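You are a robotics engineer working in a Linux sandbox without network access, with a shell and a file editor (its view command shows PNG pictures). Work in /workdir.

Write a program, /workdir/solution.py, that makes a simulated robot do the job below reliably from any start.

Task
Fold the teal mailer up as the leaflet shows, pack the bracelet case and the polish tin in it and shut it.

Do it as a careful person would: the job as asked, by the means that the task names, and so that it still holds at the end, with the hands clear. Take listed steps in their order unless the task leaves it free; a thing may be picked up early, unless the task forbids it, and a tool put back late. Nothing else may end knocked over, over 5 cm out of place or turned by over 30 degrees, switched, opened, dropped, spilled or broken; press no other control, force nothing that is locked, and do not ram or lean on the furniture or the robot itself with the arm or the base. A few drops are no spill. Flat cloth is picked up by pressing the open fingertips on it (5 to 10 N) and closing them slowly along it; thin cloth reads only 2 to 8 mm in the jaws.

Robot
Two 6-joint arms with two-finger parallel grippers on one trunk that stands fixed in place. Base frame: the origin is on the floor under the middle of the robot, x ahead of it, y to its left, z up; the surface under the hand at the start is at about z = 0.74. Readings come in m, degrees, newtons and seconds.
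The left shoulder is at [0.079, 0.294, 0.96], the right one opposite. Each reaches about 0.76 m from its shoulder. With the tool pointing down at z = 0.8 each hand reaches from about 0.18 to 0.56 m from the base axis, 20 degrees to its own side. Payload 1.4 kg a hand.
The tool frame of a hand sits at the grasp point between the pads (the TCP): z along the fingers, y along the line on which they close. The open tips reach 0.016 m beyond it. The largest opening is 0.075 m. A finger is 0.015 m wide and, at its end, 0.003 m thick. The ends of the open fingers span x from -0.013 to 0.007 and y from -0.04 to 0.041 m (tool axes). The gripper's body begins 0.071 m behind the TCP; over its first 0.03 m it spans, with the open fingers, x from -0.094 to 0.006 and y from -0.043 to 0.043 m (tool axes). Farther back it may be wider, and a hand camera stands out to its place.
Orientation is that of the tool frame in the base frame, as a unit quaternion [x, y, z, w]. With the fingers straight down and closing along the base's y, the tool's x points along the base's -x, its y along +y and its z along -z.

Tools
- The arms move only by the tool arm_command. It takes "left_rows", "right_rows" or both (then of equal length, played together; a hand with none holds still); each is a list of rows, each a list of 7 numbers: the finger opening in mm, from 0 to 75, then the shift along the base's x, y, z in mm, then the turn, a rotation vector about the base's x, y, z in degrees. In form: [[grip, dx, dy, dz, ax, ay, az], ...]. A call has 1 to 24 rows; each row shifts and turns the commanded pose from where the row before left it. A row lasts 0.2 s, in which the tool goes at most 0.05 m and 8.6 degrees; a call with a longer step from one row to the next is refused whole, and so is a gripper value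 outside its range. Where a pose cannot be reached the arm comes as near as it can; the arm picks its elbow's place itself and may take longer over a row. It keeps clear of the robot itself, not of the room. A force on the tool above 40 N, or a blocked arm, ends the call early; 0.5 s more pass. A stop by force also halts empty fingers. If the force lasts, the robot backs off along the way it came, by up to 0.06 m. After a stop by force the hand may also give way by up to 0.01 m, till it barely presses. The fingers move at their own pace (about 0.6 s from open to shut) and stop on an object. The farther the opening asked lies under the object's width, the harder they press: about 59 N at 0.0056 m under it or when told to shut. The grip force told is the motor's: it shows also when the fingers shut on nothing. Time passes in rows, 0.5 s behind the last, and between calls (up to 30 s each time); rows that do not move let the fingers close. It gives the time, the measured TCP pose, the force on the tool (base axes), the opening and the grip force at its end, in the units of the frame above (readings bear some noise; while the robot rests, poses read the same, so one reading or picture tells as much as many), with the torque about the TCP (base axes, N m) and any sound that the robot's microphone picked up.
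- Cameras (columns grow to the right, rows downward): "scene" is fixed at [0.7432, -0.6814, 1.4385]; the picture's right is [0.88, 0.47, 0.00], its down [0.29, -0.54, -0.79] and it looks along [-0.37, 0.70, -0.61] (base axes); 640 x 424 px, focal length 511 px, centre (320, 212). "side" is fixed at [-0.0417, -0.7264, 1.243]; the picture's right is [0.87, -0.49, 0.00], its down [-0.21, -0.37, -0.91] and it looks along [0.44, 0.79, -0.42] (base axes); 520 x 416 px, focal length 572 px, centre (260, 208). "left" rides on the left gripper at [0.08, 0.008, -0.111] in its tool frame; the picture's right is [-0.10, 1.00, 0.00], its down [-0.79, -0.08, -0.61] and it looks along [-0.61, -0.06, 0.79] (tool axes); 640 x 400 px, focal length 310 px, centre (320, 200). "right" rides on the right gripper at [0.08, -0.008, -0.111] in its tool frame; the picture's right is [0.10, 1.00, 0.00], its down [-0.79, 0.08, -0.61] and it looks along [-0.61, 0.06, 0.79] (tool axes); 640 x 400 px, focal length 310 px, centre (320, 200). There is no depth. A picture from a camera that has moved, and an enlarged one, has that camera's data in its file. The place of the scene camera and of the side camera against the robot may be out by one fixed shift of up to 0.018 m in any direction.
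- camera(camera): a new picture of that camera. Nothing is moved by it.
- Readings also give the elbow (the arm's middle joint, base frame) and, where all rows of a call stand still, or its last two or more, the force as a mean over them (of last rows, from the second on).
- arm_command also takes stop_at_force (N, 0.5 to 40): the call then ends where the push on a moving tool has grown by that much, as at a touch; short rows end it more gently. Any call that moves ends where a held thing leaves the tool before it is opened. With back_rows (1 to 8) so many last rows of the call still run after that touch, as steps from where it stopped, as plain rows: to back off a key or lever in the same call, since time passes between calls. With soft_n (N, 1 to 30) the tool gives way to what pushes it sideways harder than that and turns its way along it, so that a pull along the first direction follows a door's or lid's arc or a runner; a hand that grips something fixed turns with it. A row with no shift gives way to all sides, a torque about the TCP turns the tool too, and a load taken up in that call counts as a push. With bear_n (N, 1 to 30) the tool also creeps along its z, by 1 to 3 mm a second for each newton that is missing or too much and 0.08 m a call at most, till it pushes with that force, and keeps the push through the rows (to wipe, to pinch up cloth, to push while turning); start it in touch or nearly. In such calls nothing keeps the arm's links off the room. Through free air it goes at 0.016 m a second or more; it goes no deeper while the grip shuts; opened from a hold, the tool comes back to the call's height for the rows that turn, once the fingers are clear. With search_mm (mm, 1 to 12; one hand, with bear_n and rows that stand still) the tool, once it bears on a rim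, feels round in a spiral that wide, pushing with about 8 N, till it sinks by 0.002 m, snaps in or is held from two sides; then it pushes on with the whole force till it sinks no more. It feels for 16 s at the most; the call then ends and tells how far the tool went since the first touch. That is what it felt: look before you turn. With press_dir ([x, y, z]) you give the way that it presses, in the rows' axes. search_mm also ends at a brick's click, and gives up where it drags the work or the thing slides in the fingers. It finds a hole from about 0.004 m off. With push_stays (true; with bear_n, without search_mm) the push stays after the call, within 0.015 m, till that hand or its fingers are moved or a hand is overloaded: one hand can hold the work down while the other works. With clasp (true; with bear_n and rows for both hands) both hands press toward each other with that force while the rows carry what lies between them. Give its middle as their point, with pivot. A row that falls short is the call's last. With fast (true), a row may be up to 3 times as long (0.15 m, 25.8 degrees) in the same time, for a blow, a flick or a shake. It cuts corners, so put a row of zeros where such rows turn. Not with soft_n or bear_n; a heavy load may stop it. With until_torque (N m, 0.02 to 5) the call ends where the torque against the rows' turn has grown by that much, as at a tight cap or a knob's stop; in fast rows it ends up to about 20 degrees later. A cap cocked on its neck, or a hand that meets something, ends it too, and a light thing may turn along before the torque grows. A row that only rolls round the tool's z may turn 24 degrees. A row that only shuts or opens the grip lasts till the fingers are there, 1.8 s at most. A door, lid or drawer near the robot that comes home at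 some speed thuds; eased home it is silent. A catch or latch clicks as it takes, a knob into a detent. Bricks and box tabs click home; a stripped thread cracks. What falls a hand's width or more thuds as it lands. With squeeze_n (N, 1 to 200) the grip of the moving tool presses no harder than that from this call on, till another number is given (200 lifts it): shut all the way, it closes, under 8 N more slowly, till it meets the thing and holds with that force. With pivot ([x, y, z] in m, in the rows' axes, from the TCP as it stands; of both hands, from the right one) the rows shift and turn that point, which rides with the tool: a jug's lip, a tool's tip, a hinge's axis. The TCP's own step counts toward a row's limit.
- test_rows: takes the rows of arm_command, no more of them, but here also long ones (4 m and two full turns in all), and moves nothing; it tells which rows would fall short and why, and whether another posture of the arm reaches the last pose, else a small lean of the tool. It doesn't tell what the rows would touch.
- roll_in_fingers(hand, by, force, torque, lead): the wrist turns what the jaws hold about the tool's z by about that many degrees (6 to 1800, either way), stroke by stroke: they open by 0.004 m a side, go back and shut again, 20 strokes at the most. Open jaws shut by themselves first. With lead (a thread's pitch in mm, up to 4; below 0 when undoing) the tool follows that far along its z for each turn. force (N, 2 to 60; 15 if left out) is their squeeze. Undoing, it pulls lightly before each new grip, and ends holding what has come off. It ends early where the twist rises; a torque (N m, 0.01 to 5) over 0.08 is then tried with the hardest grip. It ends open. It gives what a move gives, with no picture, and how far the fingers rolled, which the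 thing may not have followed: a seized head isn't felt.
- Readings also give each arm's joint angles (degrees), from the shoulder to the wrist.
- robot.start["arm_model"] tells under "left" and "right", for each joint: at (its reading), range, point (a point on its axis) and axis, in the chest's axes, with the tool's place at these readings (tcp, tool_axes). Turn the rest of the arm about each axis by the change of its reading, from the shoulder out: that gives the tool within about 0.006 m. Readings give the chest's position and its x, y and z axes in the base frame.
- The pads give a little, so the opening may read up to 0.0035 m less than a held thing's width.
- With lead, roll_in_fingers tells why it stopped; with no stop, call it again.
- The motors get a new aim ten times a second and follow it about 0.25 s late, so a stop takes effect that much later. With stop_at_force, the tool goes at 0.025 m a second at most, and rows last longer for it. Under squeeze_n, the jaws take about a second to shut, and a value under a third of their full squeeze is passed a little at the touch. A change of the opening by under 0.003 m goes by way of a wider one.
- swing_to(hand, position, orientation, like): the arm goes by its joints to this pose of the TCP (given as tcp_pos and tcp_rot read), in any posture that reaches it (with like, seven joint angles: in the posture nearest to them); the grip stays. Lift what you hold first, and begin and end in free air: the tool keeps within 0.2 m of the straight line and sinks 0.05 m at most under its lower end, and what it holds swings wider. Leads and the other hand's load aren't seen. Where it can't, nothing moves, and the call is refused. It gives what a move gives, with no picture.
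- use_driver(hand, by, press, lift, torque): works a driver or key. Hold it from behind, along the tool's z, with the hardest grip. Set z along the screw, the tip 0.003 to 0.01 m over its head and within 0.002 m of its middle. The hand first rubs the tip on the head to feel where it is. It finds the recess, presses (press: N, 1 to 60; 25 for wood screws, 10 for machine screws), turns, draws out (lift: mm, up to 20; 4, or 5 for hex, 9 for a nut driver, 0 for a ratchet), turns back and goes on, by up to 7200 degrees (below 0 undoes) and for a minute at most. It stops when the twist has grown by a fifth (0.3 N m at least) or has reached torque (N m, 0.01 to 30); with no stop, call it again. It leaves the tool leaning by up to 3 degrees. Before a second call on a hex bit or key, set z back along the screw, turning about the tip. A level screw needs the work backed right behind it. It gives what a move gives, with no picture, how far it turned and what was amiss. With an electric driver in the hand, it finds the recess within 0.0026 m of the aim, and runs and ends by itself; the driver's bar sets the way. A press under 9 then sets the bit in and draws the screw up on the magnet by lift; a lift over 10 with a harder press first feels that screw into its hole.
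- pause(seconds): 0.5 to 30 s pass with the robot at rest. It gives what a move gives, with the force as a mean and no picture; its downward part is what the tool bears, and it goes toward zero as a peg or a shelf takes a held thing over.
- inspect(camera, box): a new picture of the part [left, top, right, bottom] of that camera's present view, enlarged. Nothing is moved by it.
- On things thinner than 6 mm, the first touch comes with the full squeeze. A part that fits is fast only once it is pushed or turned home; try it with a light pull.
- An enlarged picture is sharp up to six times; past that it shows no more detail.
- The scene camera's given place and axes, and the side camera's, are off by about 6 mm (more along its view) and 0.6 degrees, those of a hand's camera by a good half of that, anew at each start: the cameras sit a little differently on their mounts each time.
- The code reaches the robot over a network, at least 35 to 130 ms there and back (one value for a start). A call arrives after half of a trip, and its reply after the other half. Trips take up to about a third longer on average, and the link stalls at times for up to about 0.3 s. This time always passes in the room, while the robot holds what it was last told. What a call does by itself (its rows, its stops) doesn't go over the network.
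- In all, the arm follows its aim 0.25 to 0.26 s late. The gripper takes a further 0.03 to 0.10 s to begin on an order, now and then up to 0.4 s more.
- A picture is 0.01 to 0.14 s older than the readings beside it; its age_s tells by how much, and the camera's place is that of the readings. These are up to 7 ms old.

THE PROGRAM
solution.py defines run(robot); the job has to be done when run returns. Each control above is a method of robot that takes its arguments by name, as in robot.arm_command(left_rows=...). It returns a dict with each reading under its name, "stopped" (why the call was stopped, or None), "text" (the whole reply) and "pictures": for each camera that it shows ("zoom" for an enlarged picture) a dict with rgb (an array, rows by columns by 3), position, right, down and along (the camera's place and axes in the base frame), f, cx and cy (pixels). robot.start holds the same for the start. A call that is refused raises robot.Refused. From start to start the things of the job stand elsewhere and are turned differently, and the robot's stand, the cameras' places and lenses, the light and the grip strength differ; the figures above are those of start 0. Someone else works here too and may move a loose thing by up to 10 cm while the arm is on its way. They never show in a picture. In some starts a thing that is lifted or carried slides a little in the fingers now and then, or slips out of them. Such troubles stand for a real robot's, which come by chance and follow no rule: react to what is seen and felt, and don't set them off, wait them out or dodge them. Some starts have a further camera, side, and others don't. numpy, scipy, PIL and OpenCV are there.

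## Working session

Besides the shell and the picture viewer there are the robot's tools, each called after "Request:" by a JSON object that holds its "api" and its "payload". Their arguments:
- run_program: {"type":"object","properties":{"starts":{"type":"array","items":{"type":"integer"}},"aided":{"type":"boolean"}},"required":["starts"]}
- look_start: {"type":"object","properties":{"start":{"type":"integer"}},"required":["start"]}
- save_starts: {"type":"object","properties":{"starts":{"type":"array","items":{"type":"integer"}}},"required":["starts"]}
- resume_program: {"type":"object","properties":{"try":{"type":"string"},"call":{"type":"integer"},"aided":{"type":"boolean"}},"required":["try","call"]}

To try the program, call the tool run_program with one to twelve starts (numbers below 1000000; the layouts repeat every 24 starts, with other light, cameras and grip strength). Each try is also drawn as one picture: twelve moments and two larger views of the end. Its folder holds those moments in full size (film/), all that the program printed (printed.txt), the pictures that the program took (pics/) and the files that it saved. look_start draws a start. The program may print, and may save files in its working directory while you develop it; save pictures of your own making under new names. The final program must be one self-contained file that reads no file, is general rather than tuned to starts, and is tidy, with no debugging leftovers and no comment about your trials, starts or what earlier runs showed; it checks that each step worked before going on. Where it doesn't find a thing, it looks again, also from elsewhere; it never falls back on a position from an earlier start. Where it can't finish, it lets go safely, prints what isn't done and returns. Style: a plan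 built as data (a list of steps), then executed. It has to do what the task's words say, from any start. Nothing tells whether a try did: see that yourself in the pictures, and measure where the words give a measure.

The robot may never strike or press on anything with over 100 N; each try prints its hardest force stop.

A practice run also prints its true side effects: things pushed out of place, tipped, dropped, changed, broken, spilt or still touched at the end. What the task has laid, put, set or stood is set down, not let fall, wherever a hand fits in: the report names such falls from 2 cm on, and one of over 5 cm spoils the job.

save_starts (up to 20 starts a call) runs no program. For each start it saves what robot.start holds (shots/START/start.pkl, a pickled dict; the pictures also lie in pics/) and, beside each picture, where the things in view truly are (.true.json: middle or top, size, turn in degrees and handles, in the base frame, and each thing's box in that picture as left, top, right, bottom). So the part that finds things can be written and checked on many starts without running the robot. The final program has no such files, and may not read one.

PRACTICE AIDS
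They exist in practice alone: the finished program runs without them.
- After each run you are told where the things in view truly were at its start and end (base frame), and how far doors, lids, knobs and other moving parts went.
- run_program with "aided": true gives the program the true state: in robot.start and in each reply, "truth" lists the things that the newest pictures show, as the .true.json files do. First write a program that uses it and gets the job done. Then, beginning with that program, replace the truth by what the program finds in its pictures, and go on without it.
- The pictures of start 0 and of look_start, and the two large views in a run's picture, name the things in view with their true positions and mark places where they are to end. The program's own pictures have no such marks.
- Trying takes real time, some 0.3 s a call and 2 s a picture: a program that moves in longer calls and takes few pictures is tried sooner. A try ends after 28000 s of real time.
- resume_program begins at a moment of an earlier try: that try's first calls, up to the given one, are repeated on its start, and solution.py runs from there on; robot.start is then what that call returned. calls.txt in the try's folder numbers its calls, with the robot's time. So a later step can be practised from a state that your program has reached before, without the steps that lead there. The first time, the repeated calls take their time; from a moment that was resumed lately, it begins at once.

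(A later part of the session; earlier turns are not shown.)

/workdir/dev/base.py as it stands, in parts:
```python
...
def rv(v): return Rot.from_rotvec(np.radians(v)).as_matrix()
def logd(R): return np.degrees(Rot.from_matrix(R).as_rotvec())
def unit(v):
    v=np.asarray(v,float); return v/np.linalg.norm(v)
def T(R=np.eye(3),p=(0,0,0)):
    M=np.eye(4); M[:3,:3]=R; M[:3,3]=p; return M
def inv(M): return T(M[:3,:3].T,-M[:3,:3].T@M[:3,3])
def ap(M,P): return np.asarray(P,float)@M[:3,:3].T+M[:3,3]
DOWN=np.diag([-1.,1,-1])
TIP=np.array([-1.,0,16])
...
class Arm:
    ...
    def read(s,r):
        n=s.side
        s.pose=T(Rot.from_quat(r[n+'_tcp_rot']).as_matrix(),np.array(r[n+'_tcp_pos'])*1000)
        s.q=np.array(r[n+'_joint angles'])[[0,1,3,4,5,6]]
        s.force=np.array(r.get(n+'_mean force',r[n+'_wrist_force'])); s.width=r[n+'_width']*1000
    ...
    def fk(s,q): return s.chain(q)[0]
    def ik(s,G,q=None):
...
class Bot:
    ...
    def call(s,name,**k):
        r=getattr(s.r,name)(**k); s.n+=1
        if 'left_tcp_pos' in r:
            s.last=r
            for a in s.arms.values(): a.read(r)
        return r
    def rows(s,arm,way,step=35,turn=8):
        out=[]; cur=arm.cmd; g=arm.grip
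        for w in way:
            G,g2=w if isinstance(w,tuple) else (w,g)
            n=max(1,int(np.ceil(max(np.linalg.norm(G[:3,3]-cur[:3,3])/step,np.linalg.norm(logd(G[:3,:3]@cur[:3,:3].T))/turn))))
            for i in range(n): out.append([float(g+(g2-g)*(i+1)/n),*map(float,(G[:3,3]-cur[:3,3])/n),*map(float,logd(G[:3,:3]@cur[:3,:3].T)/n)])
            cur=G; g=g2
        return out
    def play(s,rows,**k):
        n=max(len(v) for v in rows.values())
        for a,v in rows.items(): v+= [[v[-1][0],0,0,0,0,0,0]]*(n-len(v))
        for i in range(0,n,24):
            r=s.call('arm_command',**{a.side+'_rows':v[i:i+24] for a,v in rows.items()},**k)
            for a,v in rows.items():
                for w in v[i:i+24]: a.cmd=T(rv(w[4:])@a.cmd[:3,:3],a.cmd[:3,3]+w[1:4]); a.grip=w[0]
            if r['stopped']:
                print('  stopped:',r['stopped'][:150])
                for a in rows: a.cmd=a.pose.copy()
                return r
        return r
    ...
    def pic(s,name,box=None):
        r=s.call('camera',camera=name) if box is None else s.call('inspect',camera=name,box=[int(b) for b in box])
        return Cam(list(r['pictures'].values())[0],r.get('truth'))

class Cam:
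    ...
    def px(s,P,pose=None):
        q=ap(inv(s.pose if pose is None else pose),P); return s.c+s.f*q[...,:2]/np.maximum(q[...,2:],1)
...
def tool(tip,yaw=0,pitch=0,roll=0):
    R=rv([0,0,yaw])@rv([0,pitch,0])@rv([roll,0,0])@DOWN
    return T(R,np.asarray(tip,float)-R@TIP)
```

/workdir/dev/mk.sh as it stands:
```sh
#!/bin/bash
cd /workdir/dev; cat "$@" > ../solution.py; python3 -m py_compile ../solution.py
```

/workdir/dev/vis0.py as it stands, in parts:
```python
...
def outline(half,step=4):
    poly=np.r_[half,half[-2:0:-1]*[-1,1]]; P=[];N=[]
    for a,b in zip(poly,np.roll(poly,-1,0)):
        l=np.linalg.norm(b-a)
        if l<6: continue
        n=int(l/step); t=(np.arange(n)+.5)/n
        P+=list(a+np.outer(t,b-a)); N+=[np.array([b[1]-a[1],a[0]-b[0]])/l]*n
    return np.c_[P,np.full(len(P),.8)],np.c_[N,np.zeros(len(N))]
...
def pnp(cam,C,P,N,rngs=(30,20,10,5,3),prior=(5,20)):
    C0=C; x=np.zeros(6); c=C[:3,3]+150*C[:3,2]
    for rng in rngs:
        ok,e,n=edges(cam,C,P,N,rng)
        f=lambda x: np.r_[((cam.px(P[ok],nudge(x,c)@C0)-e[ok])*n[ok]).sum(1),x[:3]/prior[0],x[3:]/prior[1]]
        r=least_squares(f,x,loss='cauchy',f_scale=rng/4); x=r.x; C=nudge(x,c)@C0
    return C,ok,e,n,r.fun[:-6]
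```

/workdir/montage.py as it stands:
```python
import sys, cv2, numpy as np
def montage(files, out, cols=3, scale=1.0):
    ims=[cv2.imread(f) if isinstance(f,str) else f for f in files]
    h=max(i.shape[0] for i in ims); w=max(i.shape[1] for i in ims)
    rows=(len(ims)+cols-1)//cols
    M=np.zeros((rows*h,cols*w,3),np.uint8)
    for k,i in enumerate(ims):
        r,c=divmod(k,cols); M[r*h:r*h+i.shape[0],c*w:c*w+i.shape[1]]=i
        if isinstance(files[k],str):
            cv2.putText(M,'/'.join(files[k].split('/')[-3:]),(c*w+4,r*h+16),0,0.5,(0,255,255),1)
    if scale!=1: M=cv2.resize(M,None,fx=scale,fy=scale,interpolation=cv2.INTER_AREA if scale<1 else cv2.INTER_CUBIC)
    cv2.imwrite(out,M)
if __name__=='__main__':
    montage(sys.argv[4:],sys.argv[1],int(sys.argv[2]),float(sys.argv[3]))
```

View /workdir/pics/m.png

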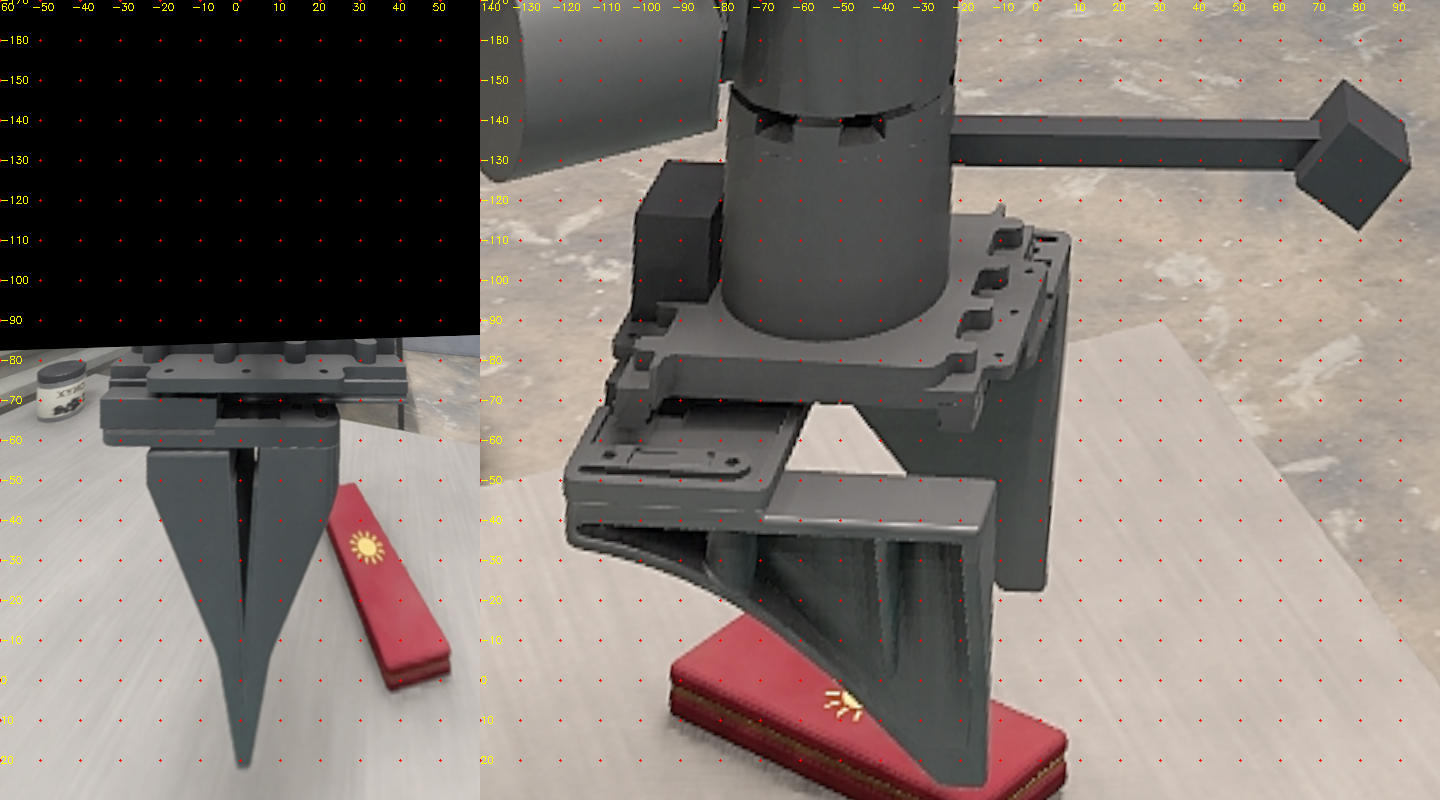

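```bash
cd /workdir/dev
cat > vis0.py.new <<'E'
HALF=np.array([(0,-182.6),(32.5,-182.6),(34,-184.7),(63,-184.7),(64.5,-182.6),(81.5,-182.6),(83.5,-121.9),(87.6,-121.9),(131.7,-121.9),(141.6,-103),(141.6,-62.2),(143,-62.2),(143,62.2),(141.6,62.2),(141.6,103),(131.7,121.9),(87.6,121.9),(83,125.8),(93.5,128.4),(102,133.6),(110.7,141.8),(118.4,152.4),(126.8,166.1),(134,182),(134,218.4),(82.3,238.9),(79,243.5),(67.5,292.5),(0,292.5)])
E
tail -n +2 vis0.py >> vis0.py.new; mv vis0.py.new vis0.py
cat > cal.py <<'E'
import pickle
BP,BN=outline(HALF)
LOG=open('log.txt','w')
def log(*a):
    print(*[np.round(x,1) if isinstance(x,(np.ndarray,float)) else x for x in a],file=LOG); LOG.flush()
def say(*a):
    log(*a); print(*[np.round(x,1) if isinstance(x,(np.ndarray,float)) else x for x in a])
def mount(b,a):
    cam=b.pic(a.side,[200,115,440,215]); C=inv(a.pose)@cam.pose; v=cv2.GaussianBlur(cam.rgb.max(2).astype('f'),(0,0),1); tips=[]; pts=[]
    for sg in(-1,1):
        P=np.array([5.5,sg*(a.width/2+1.3),15.6]); p=cam.px(P,C); x0,y0=np.maximum(np.int32(p)-[70,70],0); w=v[y0:y0+170,x0:x0+140]
        m=(w<(np.percentile(w,5)+np.percentile(w,60))/2).astype('u1'); n,l,S,_=cv2.connectedComponentsWithStats(m); m=l==1+S[1:,4].argmax()
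        r=np.where(m.any(1))[0][0]; tips.append([x0+np.where(m[r:r+3])[1].mean(),y0+r-.5]); pts.append(P)
    r=least_squares(lambda x:np.r_[(cam.px(pts,T(C[:3,:3],C[:3,3]+x))-tips).ravel()/1.,x/4],np.zeros(3))
    a.shift=r.x; log('mount',a.side,r.x,r.fun[:4])
class World:
    def __init__(s,b):
        s.b=b; s.obs=[]
        for a in b.arms.values(): a.dq=np.zeros(6); a.fix=np.eye(4); a.shift=np.zeros(3)
    def model(s,a,q=None,pose=None,dq=None):
        q=a.q if q is None else q
        return a.fk(q+(a.dq if dq is None else dq))@inv(a.fk(q))@(a.pose if pose is None else pose)
    def true(s,a): return a.fix@s.model(a)
    def tip(s,a,P=TIP): return ap(inv(s.B)@s.true(a),P)
    def look(s,a,P=BP,N=BN,rngs=(40,25,12,6,3,2),learn=True):
        cam=s.b.pic(a.side); K=inv(a.pose)@cam.pose; K[:3,3]+=a.shift
        C,ok,e,n,res=pnp(cam,inv(s.B)@s.true(a)@K,P,N,rngs)
        M=C@inv(K); log('look',a.side,ok.sum(),float(np.median(abs(res))),ap(M,TIP)-s.tip(a),logd((s.B@M)[:3,:3]@s.true(a)[:3,:3].T))
        if learn:
            s.obs.append((a,a.q,a.pose,s.B@M))
            def f(x):
                r=[x/3]
                for aa,q,pose,G in s.obs:
                    if aa is a: t=s.model(a,q,pose,x); r+=[(ap(t,TIP)-ap(G,TIP))/1.5,logd(t[:3,:3]@G[:3,:3].T)/.4]
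                return np.concatenate(r)
            a.dq=least_squares(f,a.dq).x
        a.fix=s.B@M@inv(s.model(a))
    def aim(s,a,G):
        G=inv(a.fix)@s.B@G; q,m=a.ik(G,a.q+a.dq)
        if m<0: say('UNREACHABLE',a.side,ap(G,TIP),q,m)
        return a.fk(q-a.dq)@inv(a.fk(q))@G
    def go(s,ways,**k):
        return s.b.go({a:[(s.aim(a,w[0]),w[1]) if isinstance(w,tuple) else s.aim(a,w) for w in (ws if isinstance(ws,list) else [ws])] for a,ws in ways.items()},**k)
    def shift(s,a,d,n=1,grip=None,**k):
        d=s.B[:3,:3]@np.array(d,float)/n
        return s.b.play({a:[[a.grip if grip is None else grip,*map(float,d),0,0,0] for _ in range(n)]},**k)
    def angles(s,tag='',cam='scene',zoom=None):
        if zoom is not None:
            p=Cam(s.b.r.start['pictures'][cam]).px(ap(s.B,zoom[:3])); w=zoom[3]
            c=s.b.pic(cam,[max(0,p[0]-w),max(0,p[1]-w*.66),min(640 if cam=='scene' else 520,p[0]+w),min(416,p[1]+w*.66)])
        else: c=s.b.pic(cam)
        t=c.truth; t=t['things'] if isinstance(t,dict) else t
        cv2.imwrite(f'v{s.b.n:03d}_{tag}.png',c.rgb[...,::-1])
        out={''.join(w[0] for w in x['name'].split()[2:]) if x['name'].count(' ')>2 else x['name'][12:]:round(x['now']) for x in t if 'now' in x and abs(x['now'])>.6}
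        m=[x for x in t if x['name']=='teal mailer']
        say(s.b.n,tag,out,(ap(inv(s.B),np.array(m[0]['centre'])*1000).round(0),m[0]['yaw'],m[0]['tilt']) if m else '')
def trueB(t):
    t=t['things'] if isinstance(t,dict) else t
    D={x['name']:x for x in t}; c=np.array(D['teal mailer']['centre'])*1000
    yaw=D['teal mailer']['yaw']
    return T(rv([0,0,yaw]),[c[0],c[1],740.8])
def hand(at,x,z,P=TIP):
    z=unit(z); x=unit(np.asarray(x,float)-np.dot(x,z)*z); R=np.array([x,np.cross(z,x),z]).T
    return T(R,np.asarray(at,float)-R@np.asarray(P,float))
def begin(robot):
    b=Bot(robot); w=World(b); w.B=trueB(robot.start['truth'])
    for a in(b.L,b.R): mount(b,a)
    return b,w
E
cat > e3.py <<'E'
def run(robot):
    b,w=begin(robot); L,R=b.L,b.R
    b.go({L:tool((400,200,840),-50,-10,0),R:tool((400,-80,820),0,-10,0)})
    w.look(L); w.look(R)
    # u = -x (toward robot), v = -y.  holder on back wall/floor
    H=lambda z:hand((-40,50,z),(1,0.3,0),(0,-.35,-1))
    w.go({R:(H(30),0)}); w.look(R)
    w.go({R:H(6)}); w.shift(R,(0,0,-12),6); say('hold',w.tip(R),R.force)
    t=np.radians(12)
    # outer finger: tool x=-v, z down -> y = z cross x = (0,0,-1)x(0,-1,0) = (-1,0,0): outer finger is -y
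    F=(0,-37.5,16)
    S=lambda u,z:hand((u,-30,z),(0,-1,0),(-np.sin(t),0,-np.cos(t)),F)
    w.go({L:S(152,40)}); w.look(L,learn=False)
    w.go({L:S(152,8)}); say('pre',w.tip(L,F),L.force)
    for i in range(3):
        w.shift(L,(0,0,-4),2); say('down',w.tip(L,F),L.force)
    w.angles('down',zoom=(140,-30,10,50))
    for i in range(4):
        w.shift(L,(-4,0,0),2); say('in',w.tip(L,F),L.force)
    w.angles('in',zoom=(140,-30,10,50))
    for i in range(4):
        w.shift(L,(-1.5,0,4),2); say('up',w.tip(L,F),L.force)
        w.angles('up',zoom=(140,-30,10,50))
E
./mk.sh base.py vis0.py cal.py e3.py
cat > ../v.sh <<'E'
#!/bin/bash
# montage of v*.png of last run: v.sh cols scale [glob] [rundir]
cd /workdir; d=${4:-$(ls -d runs/*|tail -1)}; python3 montage.py pics/m.png ${1:-3} ${2:-0.7} $(ls $d/v${3:-*}.png)
E
chmod +x ../v.sh
```

```text
(no output)
```

Request:
{"api": "run_program", "payload": {"starts": [20], "aided": true}}

```text
start 20: the program ran to its end; ended at 23 s after 29 calls; force stops 0; side effects: post mailer is still touched; picture: runs/008_start20/film.png
truly, at the start (base frame, m): teal mailer middle [0.469, 0.075, 0.741], turned 174.0 degrees; bracelet case middle [0.567, 0.364, 0.748], turned 168.0 degrees; teal mailer inside top [0.469, 0.074, 0.742], turned 174.0 degrees; polish tin middle [0.384, -0.29, 0.748], turned 31.0 degrees; teal mailer right lid wing middle [0.347, -0.1, 0.741], turned to 0.0 degrees (shut 90.0, open 0.0); teal mailer right back ear middle [0.346, -0.005, 0.741], turned to 0.0 degrees (shut 90.0, open 0.0); teal mailer lid middle [0.451, -0.107, 0.741], turned to -0.0 degrees (shut 90.0, open 0.0); teal mailer right side middle [0.355, 0.086, 0.741], turned to -0.0 degrees (shut 90.0, open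 0.0); teal mailer lid flap middle [0.442, -0.192, 0.741], turned to -0.0 degrees (shut 90.0, open 0.0); teal mailer back wall middle [0.46, -0.018, 0.741], turned to -0.0 degrees (shut 90.0, open 0.0); teal mailer right front ear middle [0.364, 0.178, 0.741], turned to -0.0 degrees (shut 90.0, open 0.0); teal mailer left lid wing middle [0.554, -0.12, 0.741], turned to 0.0 degrees (shut 90.0, open 0.0); teal mailer left back ear middle [0.574, -0.027, 0.741], turned to 0.0 degrees (shut 90.0, open 0.0); teal mailer inner wall middle [0.484, 0.229, 0.741], turned to -0.0 degrees (shut 90.0, open 0.0); teal mailer front wall middle [0.478, 0.168, 0.741], turned to -0.0 degrees (shut 90.0, open 0.0); teal mailer wall top middle [0.481, 0.199, 0.741], turned to -0.0 degrees (shut 90.0, open 0.0)
truly, at the end (base frame, m): teal mailer middle [0.469, 0.075, 0.741], turned 174.0 degrees; bracelet case middle [0.567, 0.364, 0.748], turned 168.0 degrees; teal mailer inside top [0.469, 0.074, 0.742], turned 174.0 degrees; polish tin middle [0.384, -0.29, 0.748], turned 31.0 degrees; teal mailer right side middle [0.355, 0.087, 0.741], turned to 0.0 degrees (shut 90.0, open 0.0); teal mailer back wall middle [0.46, -0.017, 0.741], turned to 0.0 degrees (shut 90.0, open 0.0); teal mailer right front ear middle [0.364, 0.178, 0.741], turned to -0.0 degrees (shut 90.0, open 0.0); teal mailer left back ear middle [0.573, -0.027, 0.741], turned to 0.1 degrees (shut 90.0, open 0.0); teal mailer left side middle [0.583, 0.064, 0.741], turned to 0.1 degrees (shut 90.0, open 0.0); teal mailer front wall middle [0.478, 0.168, 0.741], turned to -0.0 degrees (shut 90.0, open 0.0); teal mailer lid middle [0.451, -0.106, 0.741], turned to -0.0 degrees (shut 90.0, open 0.0); teal mailer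 right back ear middle [0.346, -0.004, 0.741], turned to 0.0 degrees (shut 90.0, open 0.0); teal mailer wall top middle [0.481, 0.199, 0.741], turned to -0.0 degrees (shut 90.0, open 0.0); teal mailer left lid wing middle [0.554, -0.12, 0.741], turned to 0.0 degrees (shut 90.0, open 0.0); teal mailer inner wall middle [0.484, 0.229, 0.741], turned to -0.0 degrees (shut 90.0, open 0.0); teal mailer left front ear middle [0.592, 0.155, 0.741], turned to -0.0 degrees (shut 90.0, open 0.0)
truly, parts that move: teal mailer right lid wing turns from 90 (shut) to 0 (open) degrees: 0 at the start, 0 to 0 on the way, 0 at the end; teal mailer right back ear turns from 90 (shut) to 0 (open) degrees: 0 at the start, 0 to 0 on the way, 0 at the end; teal mailer lid turns from 90 (shut) to 0 (open) degrees: -0 at the start, -0.1 to -0 on the way, -0 at the end; teal mailer right side turns from 90 (shut) to 0 (open) degrees: -0 at the start, -0 to -0 on the way, 0 at the end; teal mailer lid flap turns from 90 (shut) to 0 (open) degrees: -0 at the start, -0 to -0 on the way, -0 at the end; teal mailer back wall turns from 90 (shut) to 0 (open) degrees: -0 at the start, -0 to 0.1 on the way, 0 at the end; teal mailer right front ear turns from 90 (shut) to 0 (open) degrees: -0 at the start, -0 to -0 on the way, -0 at the end; teal mailer left lid wing turns from 90 (shut) to 0 (open) degrees: 0 at the start, 0 to 0 on the way, 0 at the end
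UNREACHABLE right [503.8  21.2 770.5] [29.2 81.4 18.1 69.1 74.3 21.1] -51.7
hold [-44.   48.5  16.3] [-5.3 -3.1  6.7]
pre [152.  -29.9   8.9] [0.8 0.3 2. ]
down [151.5 -30.3   5.9] [ 0.2 -0.4  1.5]
down [151.6 -29.4   2. ] [ 2.4 -1.9 -1.2]
down [151.3 -29.2  -1. ] [0.1 0.2 1.2]
16 down {} (array([0., 0., 0.]), 174.0, 0)
in [150.6 -30.6  -1.1] [-1.7  1.9  2.6]
in [150.1 -31.2  -1.1] [-5.2  2.5  2.4]
in [149.3 -31.   -0.9] [-3.   0.2  2.2]
in [148.9 -31.4  -1.1] [-7.1  1.5  5.1]
21 in {} (array([0., 0., 0.]), 174.0, 0)
up [141.3 -30.5   0.8] [-3.   1.4  1. ]
23 up {} (array([0., 0., 0.]), 174.0, 0)
up [135.4 -27.1   4. ] [ 1.2 -1.8 -1.1]
25 up {} (array([0., 0., 0.]), 174.0, 0)
up [135.2 -29.2   5.4] [-1.1  0.2 -2.3]
27 up {} (array([0., 0., 0.]), 174.0, 0)
up [133.7 -29.    9.2] [-0.1 -0.3 -1. ]
29 up {} (array([0., 0., 0.]), 174.0, 0)
```

```bash
cd /workdir; ./v.sh; grep -E 'look|mount' $(ls -d runs/*|tail -1)/log.txt
```

```text
mount left [-2.9  1.8  2.8] [ 0.  -0.5 -0.   0.5]
mount right [-6.   2.3  4.7] [-0.   1.9  0.  -1.9]
look left 268 0.2 [-0.5 -4.2  1.8] [ 0.3  0.5 -5. ]
look right 170 0.3 [ 5.3 -4.2  1.8] [ 1.3 -1.4  0.1]
look right 122 0.1 [-14.4   2.2   9. ] [ 2.1 -2.4  0.8]
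look left 114 0.1 [ 0.4 -1.4 -3.2] [ 0.1 -0.4 -0.1]
```

View /workdir/pics/m.png

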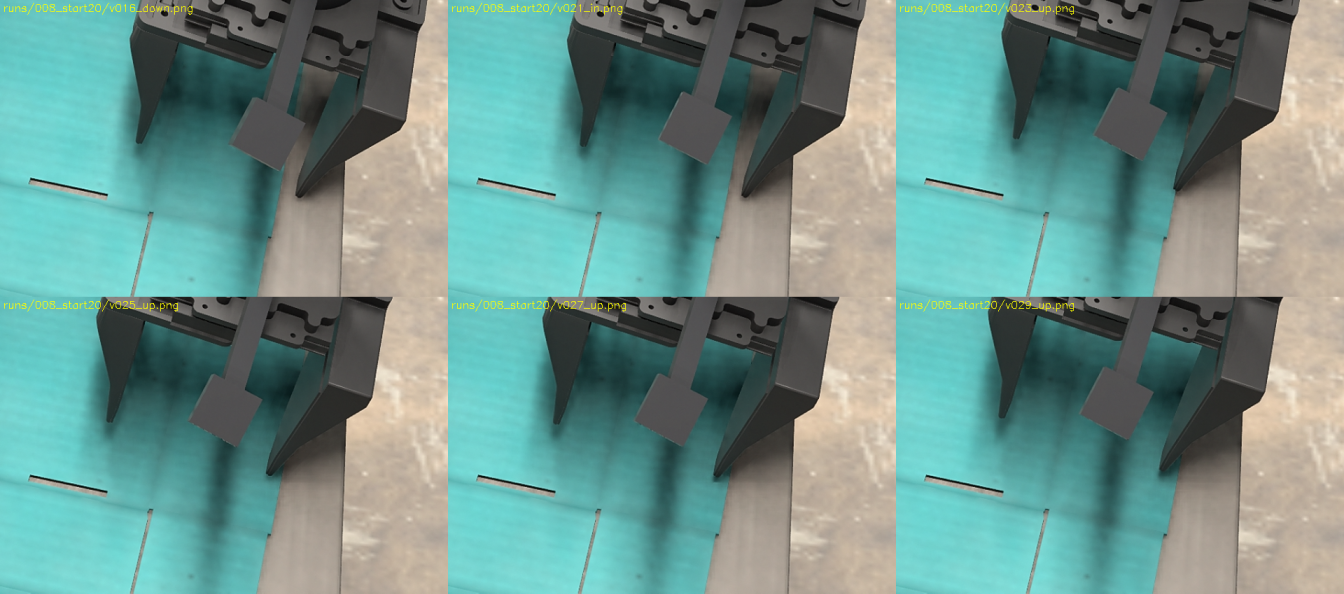

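```bash
cd /workdir/dev; cat >> cal.py <<'E'
def turn(w,a,P,axis,deg,n,grip=None,d=(0,0,0),**k):
    ax=w.B[:3,:3]@unit(axis); c=ap(a.pose,P)-a.pose[:3,3]; rows=[]; R=rv(ax*deg/n); g0=a.grip; d=w.B[:3,:3]@np.array(d,float)/n
    for i in range(n):
        c2=R@c; rows.append([float(g0 if grip is None else g0+(grip-g0)*(i+1)/n),*map(float,c-c2+d),*map(float,ax*deg/n)]); c=c2
    return w.b.play({a:rows},**k)
E
cat > e4.py <<'E'
def run(robot):
    b,w=begin(robot); L,R=b.L,b.R
    b.go({L:tool((400,200,840),-50,-10,0)})
    w.look(L)
    F=lambda s:(0,s*L.width/2,16)
    S=lambda z:hand((148,-10,z),(0,-1,0),(-.02,0,-1),(0,-37.5,16))
    w.go({L:S(40)}); w.look(L)
    st=lambda t:say(t,w.tip(L,F(-1)),w.tip(L,F(1)),L.force,L.width,b.last['left_grasp_force'])
    Z=(120,-10,10,50)
    w.go({L:S(6)}); st('pre')
    for i in range(4):
        w.shift(L,(0,0,-5),2); st('down')
    w.angles('down',zoom=Z)
    w.shift(L,(0,0,0),5,grip=66); st('close'); w.angles('close',zoom=Z)
    w.shift(L,(0,0,0),3,grip=40,squeeze_n=4); st('squeeze')
    for i in range(5):
        turn(w,L,F(1),(0,-1,0),8,3); st('roll'); w.angles('roll',zoom=Z)
    w.shift(L,(0,0,0),3,grip=75); w.angles('open',zoom=Z)
    w.shift(L,(0,0,40),4); w.angles('away',zoom=Z)
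E
./mk.sh base.py vis0.py cal.py e4.py
```

```text
(no output)
```

Request:
{"api": "run_program", "payload": {"starts": [20], "aided": true}}

```text
start 20: the program ran to its end; ended at 29 s after 29 calls; force stops 0; side effects: post mailer is still touched; picture: runs/009_start20/film.png
truly, at the start (base frame, m): teal mailer middle [0.469, 0.075, 0.741], turned 174.0 degrees; bracelet case middle [0.567, 0.364, 0.748], turned 168.0 degrees; teal mailer inside top [0.469, 0.074, 0.742], turned 174.0 degrees; polish tin middle [0.384, -0.29, 0.748], turned 31.0 degrees; teal mailer right lid wing middle [0.347, -0.1, 0.741], turned to 0.0 degrees (shut 90.0, open 0.0); teal mailer right back ear middle [0.346, -0.005, 0.741], turned to 0.0 degrees (shut 90.0, open 0.0); teal mailer lid middle [0.451, -0.107, 0.741], turned to -0.0 degrees (shut 90.0, open 0.0); teal mailer right side middle [0.355, 0.086, 0.741], turned to -0.0 degrees (shut 90.0, open 0.0); teal mailer lid flap middle [0.442, -0.192, 0.741], turned to -0.0 degrees (shut 90.0, open 0.0); teal mailer back wall middle [0.46, -0.018, 0.741], turned to -0.0 degrees (shut 90.0, open 0.0); teal mailer right front ear middle [0.364, 0.178, 0.741], turned to -0.0 degrees (shut 90.0, open 0.0); teal mailer left lid wing middle [0.554, -0.12, 0.741], turned to 0.0 degrees (shut 90.0, open 0.0); teal mailer left back ear middle [0.574, -0.027, 0.741], turned to 0.0 degrees (shut 90.0, open 0.0); teal mailer inner wall middle [0.484, 0.229, 0.741], turned to -0.0 degrees (shut 90.0, open 0.0); teal mailer front wall middle [0.478, 0.168, 0.741], turned to -0.0 degrees (shut 90.0, open 0.0); teal mailer wall top middle [0.481, 0.199, 0.741], turned to -0.0 degrees (shut 90.0, open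 0.0)
truly, at the end (base frame, m): teal mailer middle [0.478, 0.071, 0.741], turned 177.0 degrees; bracelet case middle [0.567, 0.364, 0.748], turned 168.0 degrees; teal mailer inside top [0.478, 0.07, 0.742], turned 177.0 degrees; polish tin middle [0.384, -0.29, 0.748], turned 31.0 degrees; teal mailer right side middle [0.363, 0.078, 0.741], turned to 0.7 degrees (shut 90.0, open 0.0); teal mailer right front ear middle [0.369, 0.169, 0.741], turned to 0.2 degrees (shut 90.0, open 0.0); teal mailer right back ear middle [0.359, -0.014, 0.742], turned to 0.7 degrees (shut 90.0, open 0.0); teal mailer front wall middle [0.483, 0.164, 0.741], turned to 0.1 degrees (shut 90.0, open 0.0); teal mailer back wall middle [0.473, -0.022, 0.741], turned to 0.1 degrees (shut 90.0, open 0.0); teal mailer wall top middle [0.485, 0.195, 0.741], turned to -0.1 degrees (shut 90.0, open 0.0); teal mailer inner wall middle [0.486, 0.226, 0.741], turned to -0.1 degrees (shut 90.0, open 0.0); teal mailer right lid wing middle [0.364, -0.109, 0.741], turned to 0.1 degrees (shut 90.0, open 0.0); teal mailer lid middle [0.468, -0.111, 0.741], turned to -0.1 degrees (shut 90.0, open 0.0); teal mailer left side middle [0.592, 0.065, 0.741], turned to 0.1 degrees (shut 90.0, open 0.0); teal mailer left front ear middle [0.597, 0.157, 0.741], turned to 0.1 degrees (shut 90.0, open 0.0); teal mailer left back ear middle [0.587, -0.026, 0.741], turned to 0.1 degrees (shut 90.0, open 0.0)
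truly, parts that move: teal mailer right lid wing turns from 90 (shut) to 0 (open) degrees: 0 at the start, 0 to 0.1 on the way, 0.1 at the end; teal mailer right back ear turns from 90 (shut) to 0 (open) degrees: 0 at the start, 0 to 0.7 on the way, 0.7 at the end; teal mailer lid turns from 90 (shut) to 0 (open) degrees: -0 at the start, -0.1 to -0 on the way, -0.1 at the end; teal mailer right side turns from 90 (shut) to 0 (open) degrees: -0 at the start, -0 to 8.5 on the way, 0.7 at the end; teal mailer lid flap turns from 90 (shut) to 0 (open) degrees: -0 at the start, -0 to -0 on the way, -0 at the end; teal mailer back wall turns from 90 (shut) to 0 (open) degrees: -0 at the start, -0 to 0.1 on the way, 0.1 at the end; teal mailer right front ear turns from 90 (shut) to 0 (open) degrees: -0 at the start, -0 to 0.2 on the way, 0.2 at the end; teal mailer left lid wing turns from 90 (shut) to 0 (open) degrees: 0 at the start, 0 to 0 on the way, 0 at the end
pre [147.  -11.7   8.7] [ 72.1 -11.7  10.7] [-0.3 -0.2  1.6] 74.9 0.1
down [147.7 -11.8   3.9] [ 72.8 -11.8   5.6] [-1.   1.2  2.2] 74.9 0.1
down [147.4 -11.7   3.3] [ 72.7 -11.9   5.2] [-2.6  0.7  5. ] 74.8 0.1
down [147.7 -11.6   2.7] [ 72.9 -11.6   4.6] [-3.8  3.7  7.7] 74.8 0.2
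down [147.7 -11.8   2.4] [ 72.9 -12.    4.3] [-3.5  2.3 10.3] 74.8 0.1
12 down {} (array([0., 0., 0.]), 174.0, 0)
close [142.  -11.7   2.7] [ 75.  -12.1   4.4] [-2.   0.5  9.7] 67.0 6.0
14 close {} (array([0., 0., 0.]), 174.0, 0)
squeeze [142.1 -11.8   2.7] [ 75.2 -12.1   4.5] [-1.2 -0.   9.5] 66.9 6.1
roll [141.9 -12.4  11.2] [ 75.5 -12.8   4.7] [-3.5  1.9  6.4] 66.7 4.1
17 roll {'rs': 8} (array([0., 0., 0.]), 174.0, 0)
roll [132.4 -10.6  18.2] [ 80.7 -11.    5.7] [ 2.5 -1.   4.4] 53.2 0.0
19 roll {} (array([3., 0., 0.]), 175.0, 0)
roll [124.4 -11.2  21.4] [ 86.4 -11.5   6.3] [0.7 0.  3.8] 40.9 0.0
21 roll {} (array([ 6., -0.,  0.]), 175.0, 0)
roll [122.3 -11.5  27. ] [ 86.8 -11.8   6.7] [-4.7  2.7  4.3] 40.9 0.1
23 roll {} (array([ 6., -0.,  0.]), 175.0, 0)
roll [120.7 -11.4  28.5] [ 86.9 -12.2   6.9] [-2.2  1.6  6.4] 40.1 0.1
25 roll {} (array([6., 1., 0.]), 175.0, 0)
27 open {'rs': 1, 'rbe': 1} (array([-9.,  3.,  0.]), 177.0, 0)
29 away {'rs': 1, 'rbe': 1} (array([-9.,  3.,  0.]), 177.0, 0)
```

```bash
cd /workdir; ./v.sh
```

```text
(no output)
```

View /workdir/pics/m.png

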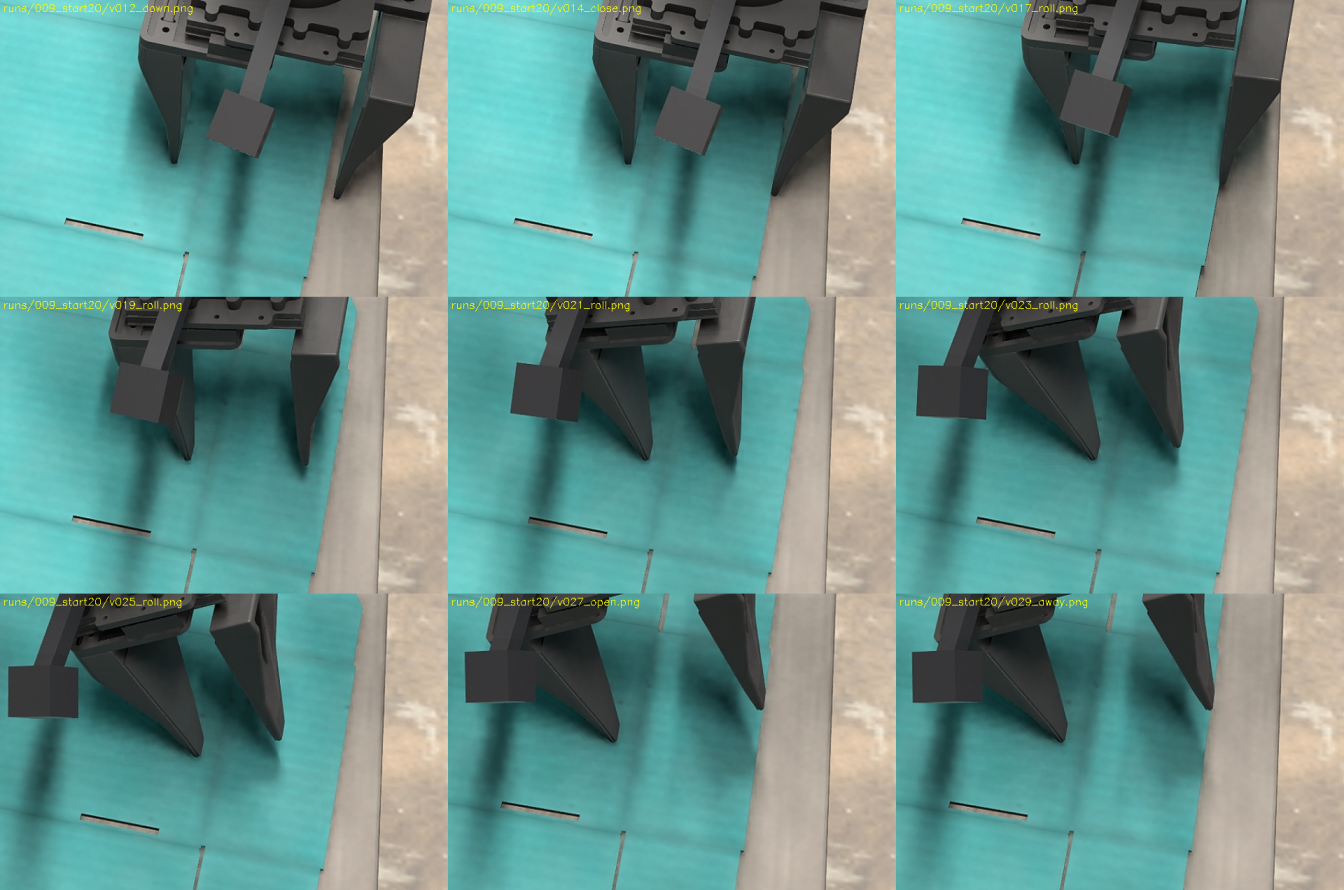

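```bash
cd /workdir/dev; cat >> cal.py <<'E'
def natural(w,a,at,tilt=20,spin=0):
    p=ap(w.B,at); d=p-a.point[0]; az=np.degrees(np.arctan2(d[1],d[0]))
    R=rv([0,0,az])@rv([0,-tilt,0])@rv([0,0,spin])@DOWN
    return inv(w.B)@T(R,p-R@TIP)
E
cat > e5.py <<'E'
def run(robot):
    b,w=begin(robot); L,R=b.L,b.R
    b.go({L:tool((400,200,840),-50,-10,0),R:tool((400,-80,820),0,-10,0)})
    w.look(L); w.look(R)
    H=lambda z:natural(w,R,(-10,50,z),20)
    w.go({R:(H(30),0)}); w.look(R)
    w.go({R:H(6)}); w.shift(R,(0,0,-35),6); say('hold',w.tip(R),R.force)
    t=np.radians(15)
    F=(0,-37.5,16)
    S=lambda u,z:hand((u,-30,z),(0,-1,0),(-np.sin(t),0,-np.cos(t)),F)
    st=lambda t:say(t,w.tip(L,F),L.force,w.tip(R))
    Z=(120,-30,20,60)
    w.go({L:S(148,40)}); w.look(L)
    w.go({L:S(147,6)}); st('pre')
    w.shift(L,(0,0,-9),3); st('down')
    for i in range(3):
        w.shift(L,(-8,0,0),2); st('in')
    w.angles('in',zoom=Z)
    for i in range(5):
        w.shift(L,(-3,0,7),2); st('up')
        w.angles('up',zoom=Z)
E
./mk.sh base.py vis0.py cal.py e5.py
```

```text
(no output)
```

Request:
{"api": "run_program", "payload": {"starts": [20], "aided": true}}

```text
start 20: the program ran to its end; ended at 20 s after 27 calls; force stops 0; side effects: post mailer is still touched; picture: runs/010_start20/film.png
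truly, at the start (base frame, m): teal mailer middle [0.469, 0.075, 0.741], turned 174.0 degrees; bracelet case middle [0.567, 0.364, 0.748], turned 168.0 degrees; teal mailer inside top [0.469, 0.074, 0.742], turned 174.0 degrees; polish tin middle [0.384, -0.29, 0.748], turned 31.0 degrees; teal mailer right lid wing middle [0.347, -0.1, 0.741], turned to 0.0 degrees (shut 90.0, open 0.0); teal mailer right back ear middle [0.346, -0.005, 0.741], turned to 0.0 degrees (shut 90.0, open 0.0); teal mailer lid middle [0.451, -0.107, 0.741], turned to -0.0 degrees (shut 90.0, open 0.0); teal mailer right side middle [0.355, 0.086, 0.741], turned to -0.0 degrees (shut 90.0, open 0.0); teal mailer lid flap middle [0.442, -0.192, 0.741], turned to -0.0 degrees (shut 90.0, open 0.0); teal mailer back wall middle [0.46, -0.018, 0.741], turned to -0.0 degrees (shut 90.0, open 0.0); teal mailer right front ear middle [0.364, 0.178, 0.741], turned to -0.0 degrees (shut 90.0, open 0.0); teal mailer left lid wing middle [0.554, -0.12, 0.741], turned to 0.0 degrees (shut 90.0, open 0.0); teal mailer left back ear middle [0.574, -0.027, 0.741], turned to 0.0 degrees (shut 90.0, open 0.0); teal mailer inner wall middle [0.484, 0.229, 0.741], turned to -0.0 degrees (shut 90.0, open 0.0); teal mailer front wall middle [0.478, 0.168, 0.741], turned to -0.0 degrees (shut 90.0, open 0.0); teal mailer wall top middle [0.481, 0.199, 0.741], turned to -0.0 degrees (shut 90.0, open 0.0)
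truly, at the end (base frame, m): teal mailer middle [0.47, 0.076, 0.741], turned 174.0 degrees; bracelet case middle [0.567, 0.364, 0.748], turned 168.0 degrees; teal mailer inside top [0.47, 0.075, 0.742], turned 174.0 degrees; polish tin middle [0.384, -0.29, 0.748], turned 31.0 degrees; teal mailer back wall middle [0.461, -0.017, 0.741], turned to 0.1 degrees (shut 90.0, open 0.0); teal mailer right front ear middle [0.365, 0.178, 0.741], turned to -0.0 degrees (shut 90.0, open 0.0); teal mailer left back ear middle [0.575, -0.027, 0.741], turned to 0.1 degrees (shut 90.0, open 0.0); teal mailer left side middle [0.584, 0.065, 0.741], turned to 0.0 degrees (shut 90.0, open 0.0); teal mailer right side middle [0.356, 0.087, 0.741], turned to 0.0 degrees (shut 90.0, open 0.0); teal mailer right back ear middle [0.347, -0.004, 0.741], turned to 0.1 degrees (shut 90.0, open 0.0); teal mailer lid middle [0.452, -0.106, 0.741], turned to -0.0 degrees (shut 90.0, open 0.0); teal mailer front wall middle [0.479, 0.169, 0.741], turned to -0.0 degrees (shut 90.0, open 0.0); teal mailer wall top middle [0.482, 0.199, 0.741], turned to -0.0 degrees (shut 90.0, open 0.0); teal mailer left lid wing middle [0.555, -0.12, 0.741], turned to 0.0 degrees (shut 90.0, open 0.0); teal mailer inner wall middle [0.485, 0.23, 0.741], turned to -0.0 degrees (shut 90.0, open 0.0); teal mailer right lid wing middle [0.348, -0.099, 0.741], turned to -0.0 degrees (shut 90.0, open 0.0)
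truly, parts that move: teal mailer right lid wing turns from 90 (shut) to 0 (open) degrees: 0 at the start, 0 to 0 on the way, -0 at the end; teal mailer right back ear turns from 90 (shut) to 0 (open) degrees: 0 at the start, 0 to 0.1 on the way, 0.1 at the end; teal mailer lid turns from 90 (shut) to 0 (open) degrees: -0 at the start, -0 to -0 on the way, -0 at the end; teal mailer right side turns from 90 (shut) to 0 (open) degrees: -0 at the start, -0 to -0 on the way, 0 at the end; teal mailer lid flap turns from 90 (shut) to 0 (open) degrees: -0 at the start, -0 to -0 on the way, -0 at the end; teal mailer back wall turns from 90 (shut) to 0 (open) degrees: -0 at the start, -0 to 0.1 on the way, 0.1 at the end; teal mailer right front ear turns from 90 (shut) to 0 (open) degrees: -0 at the start, -0 to -0 on the way, -0 at the end; teal mailer left lid wing turns from 90 (shut) to 0 (open) degrees: 0 at the start, 0 to 0 on the way, 0 at the end
hold [-11.3  48.3   2.8] [-8.2 -6.2 12.7]
pre [137.1 -52.2  58.3] [ 0.3 -0.1  0.2] [-11.9  48.6   3.1]
down [137.2 -52.2  58.3] [1.2 0.8 0.3] [-11.9  48.3   3. ]
in [137.2 -52.2  58.3] [ 1.1 -0.4  0.5] [-11.9  48.3   3. ]
in [137.4 -52.2  58.1] [0.1 0.5 0.3] [-12.   48.2   3. ]
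in [137.4 -52.3  58.2] [0.4 0.2 0.6] [-12.1  48.2   3. ]
17 in {} (array([ 0., -1.,  0.]), 174.0, 0)
up [136.6 -54.1  61.8] [-3.3  2.  -0.4] [-12.1  48.1   3. ]
19 up {} (array([ 0., -1.,  0.]), 174.0, 0)
up [142.1 -56.6  66.4] [-2.   1.2 -1.2] [-12.2  48.    3. ]
21 up {} (array([ 0., -1.,  0.]), 174.0, 0)
up [143.7 -58.8  70.8] [-1.5  1.6 -2.3] [-12.   47.7   3. ]
23 up {} (array([-1., -1.,  0.]), 174.0, 0)
up [141.3 -59.1  78.2] [-4.2  3.4 -1.2] [-12.   47.2   3. ]
25 up {} (array([-1., -1.,  0.]), 174.0, 0)
up [135.5 -58.1  85.6] [-1.9  1.1 -1.2] [-12.2  47.2   3. ]
27 up {} (array([-1., -1.,  0.]), 174.0, 0)
```

```bash
cd /workdir; ./v.sh
```

```text
(no output)
```

View /workdir/pics/m.png

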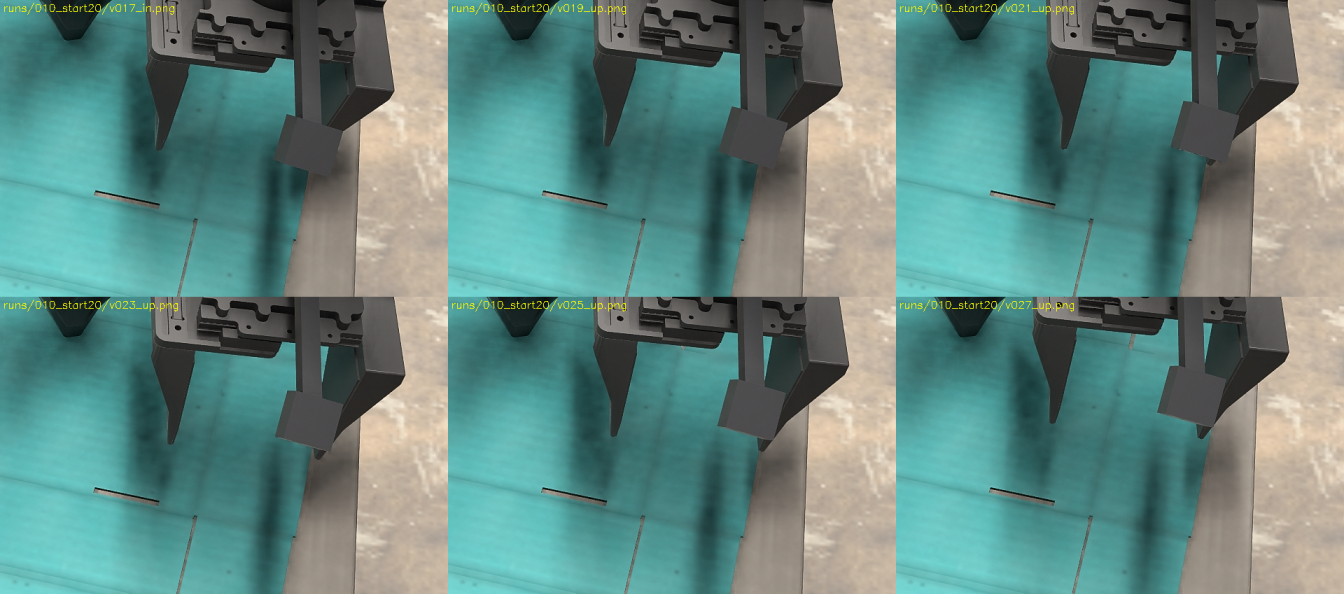

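```bash
cd /workdir/dev; python3 - <<'E'
s=open('base.py').read()
s=s.replace("""            for a in s.arms.values(): a.read(r)
""","""            for a in s.arms.values(): a.read(r)
            s.extra=[l for l in r['text'].split('\\n') if not l.startswith(('time:','left_','right_','chest ','left joints allow','right joints allow','truth'))]
            if s.extra: print('  [%d]'%s.n,' | '.join(s.extra)[:260])
""").replace("""                print('  stopped:',r['stopped'][:150])\n""","")
open('base.py','w').write(s)
E
cat > e6.py <<'E'
def run(robot):
    b=Bot(robot); L,R=b.L,b.R
    r=b.go({L:tool((380,250,800),-60,0,0),R:(tool((380,-50,770),0,0,0),0)})
    def probe(tag,G0,d,grip=0):
        rows=[[grip,*map(float,G0[:3,3]-L.cmd[:3,3]),*map(float,logd(G0[:3,:3]@L.cmd[:3,:3].T))]]+[[grip,*d,0,0,0]]*23
        t=robot.test_rows(left_rows=rows)['text']; print(tag,t[:330])
    probe('yaw0 vs yaw0, from dy=230 step10',tool((380,180,770),0),(0,-10,0))
    probe('yaw-90',tool((380,200,770),-90),(0,-10,0))
    probe('yaw0 roll-30',tool((380,180,770),0,0,-30),(0,-10,0))
    b.go({R:tool((380,-50,770),0,0,30)})
    probe('both roll30',tool((380,180,770),0,0,-30),(0,-10,0))
    probe('both roll30 open',tool((380,180,770),0,0,-30),(0,-10,0),75)
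    probe('R roll30 L0',tool((380,180,770),0,0,0),(0,-10,0))
    r=b.go({L:(tool((380,130,770),0,0,-30),0)})
    r=b.go({L:tool((380,-40,770),0,0,-30)},step=10); print(L.pose[:3,3],R.pose[:3,3]); print(r['text'][-500:])
    c=b.pic('scene'); cv2.imwrite('v1.png',c.rgb[...,::-1])
    b.go({L:tool((380,200,770),0,0,0)}); 
E
./mk.sh base.py e6.py
```

```text
(no output)
```

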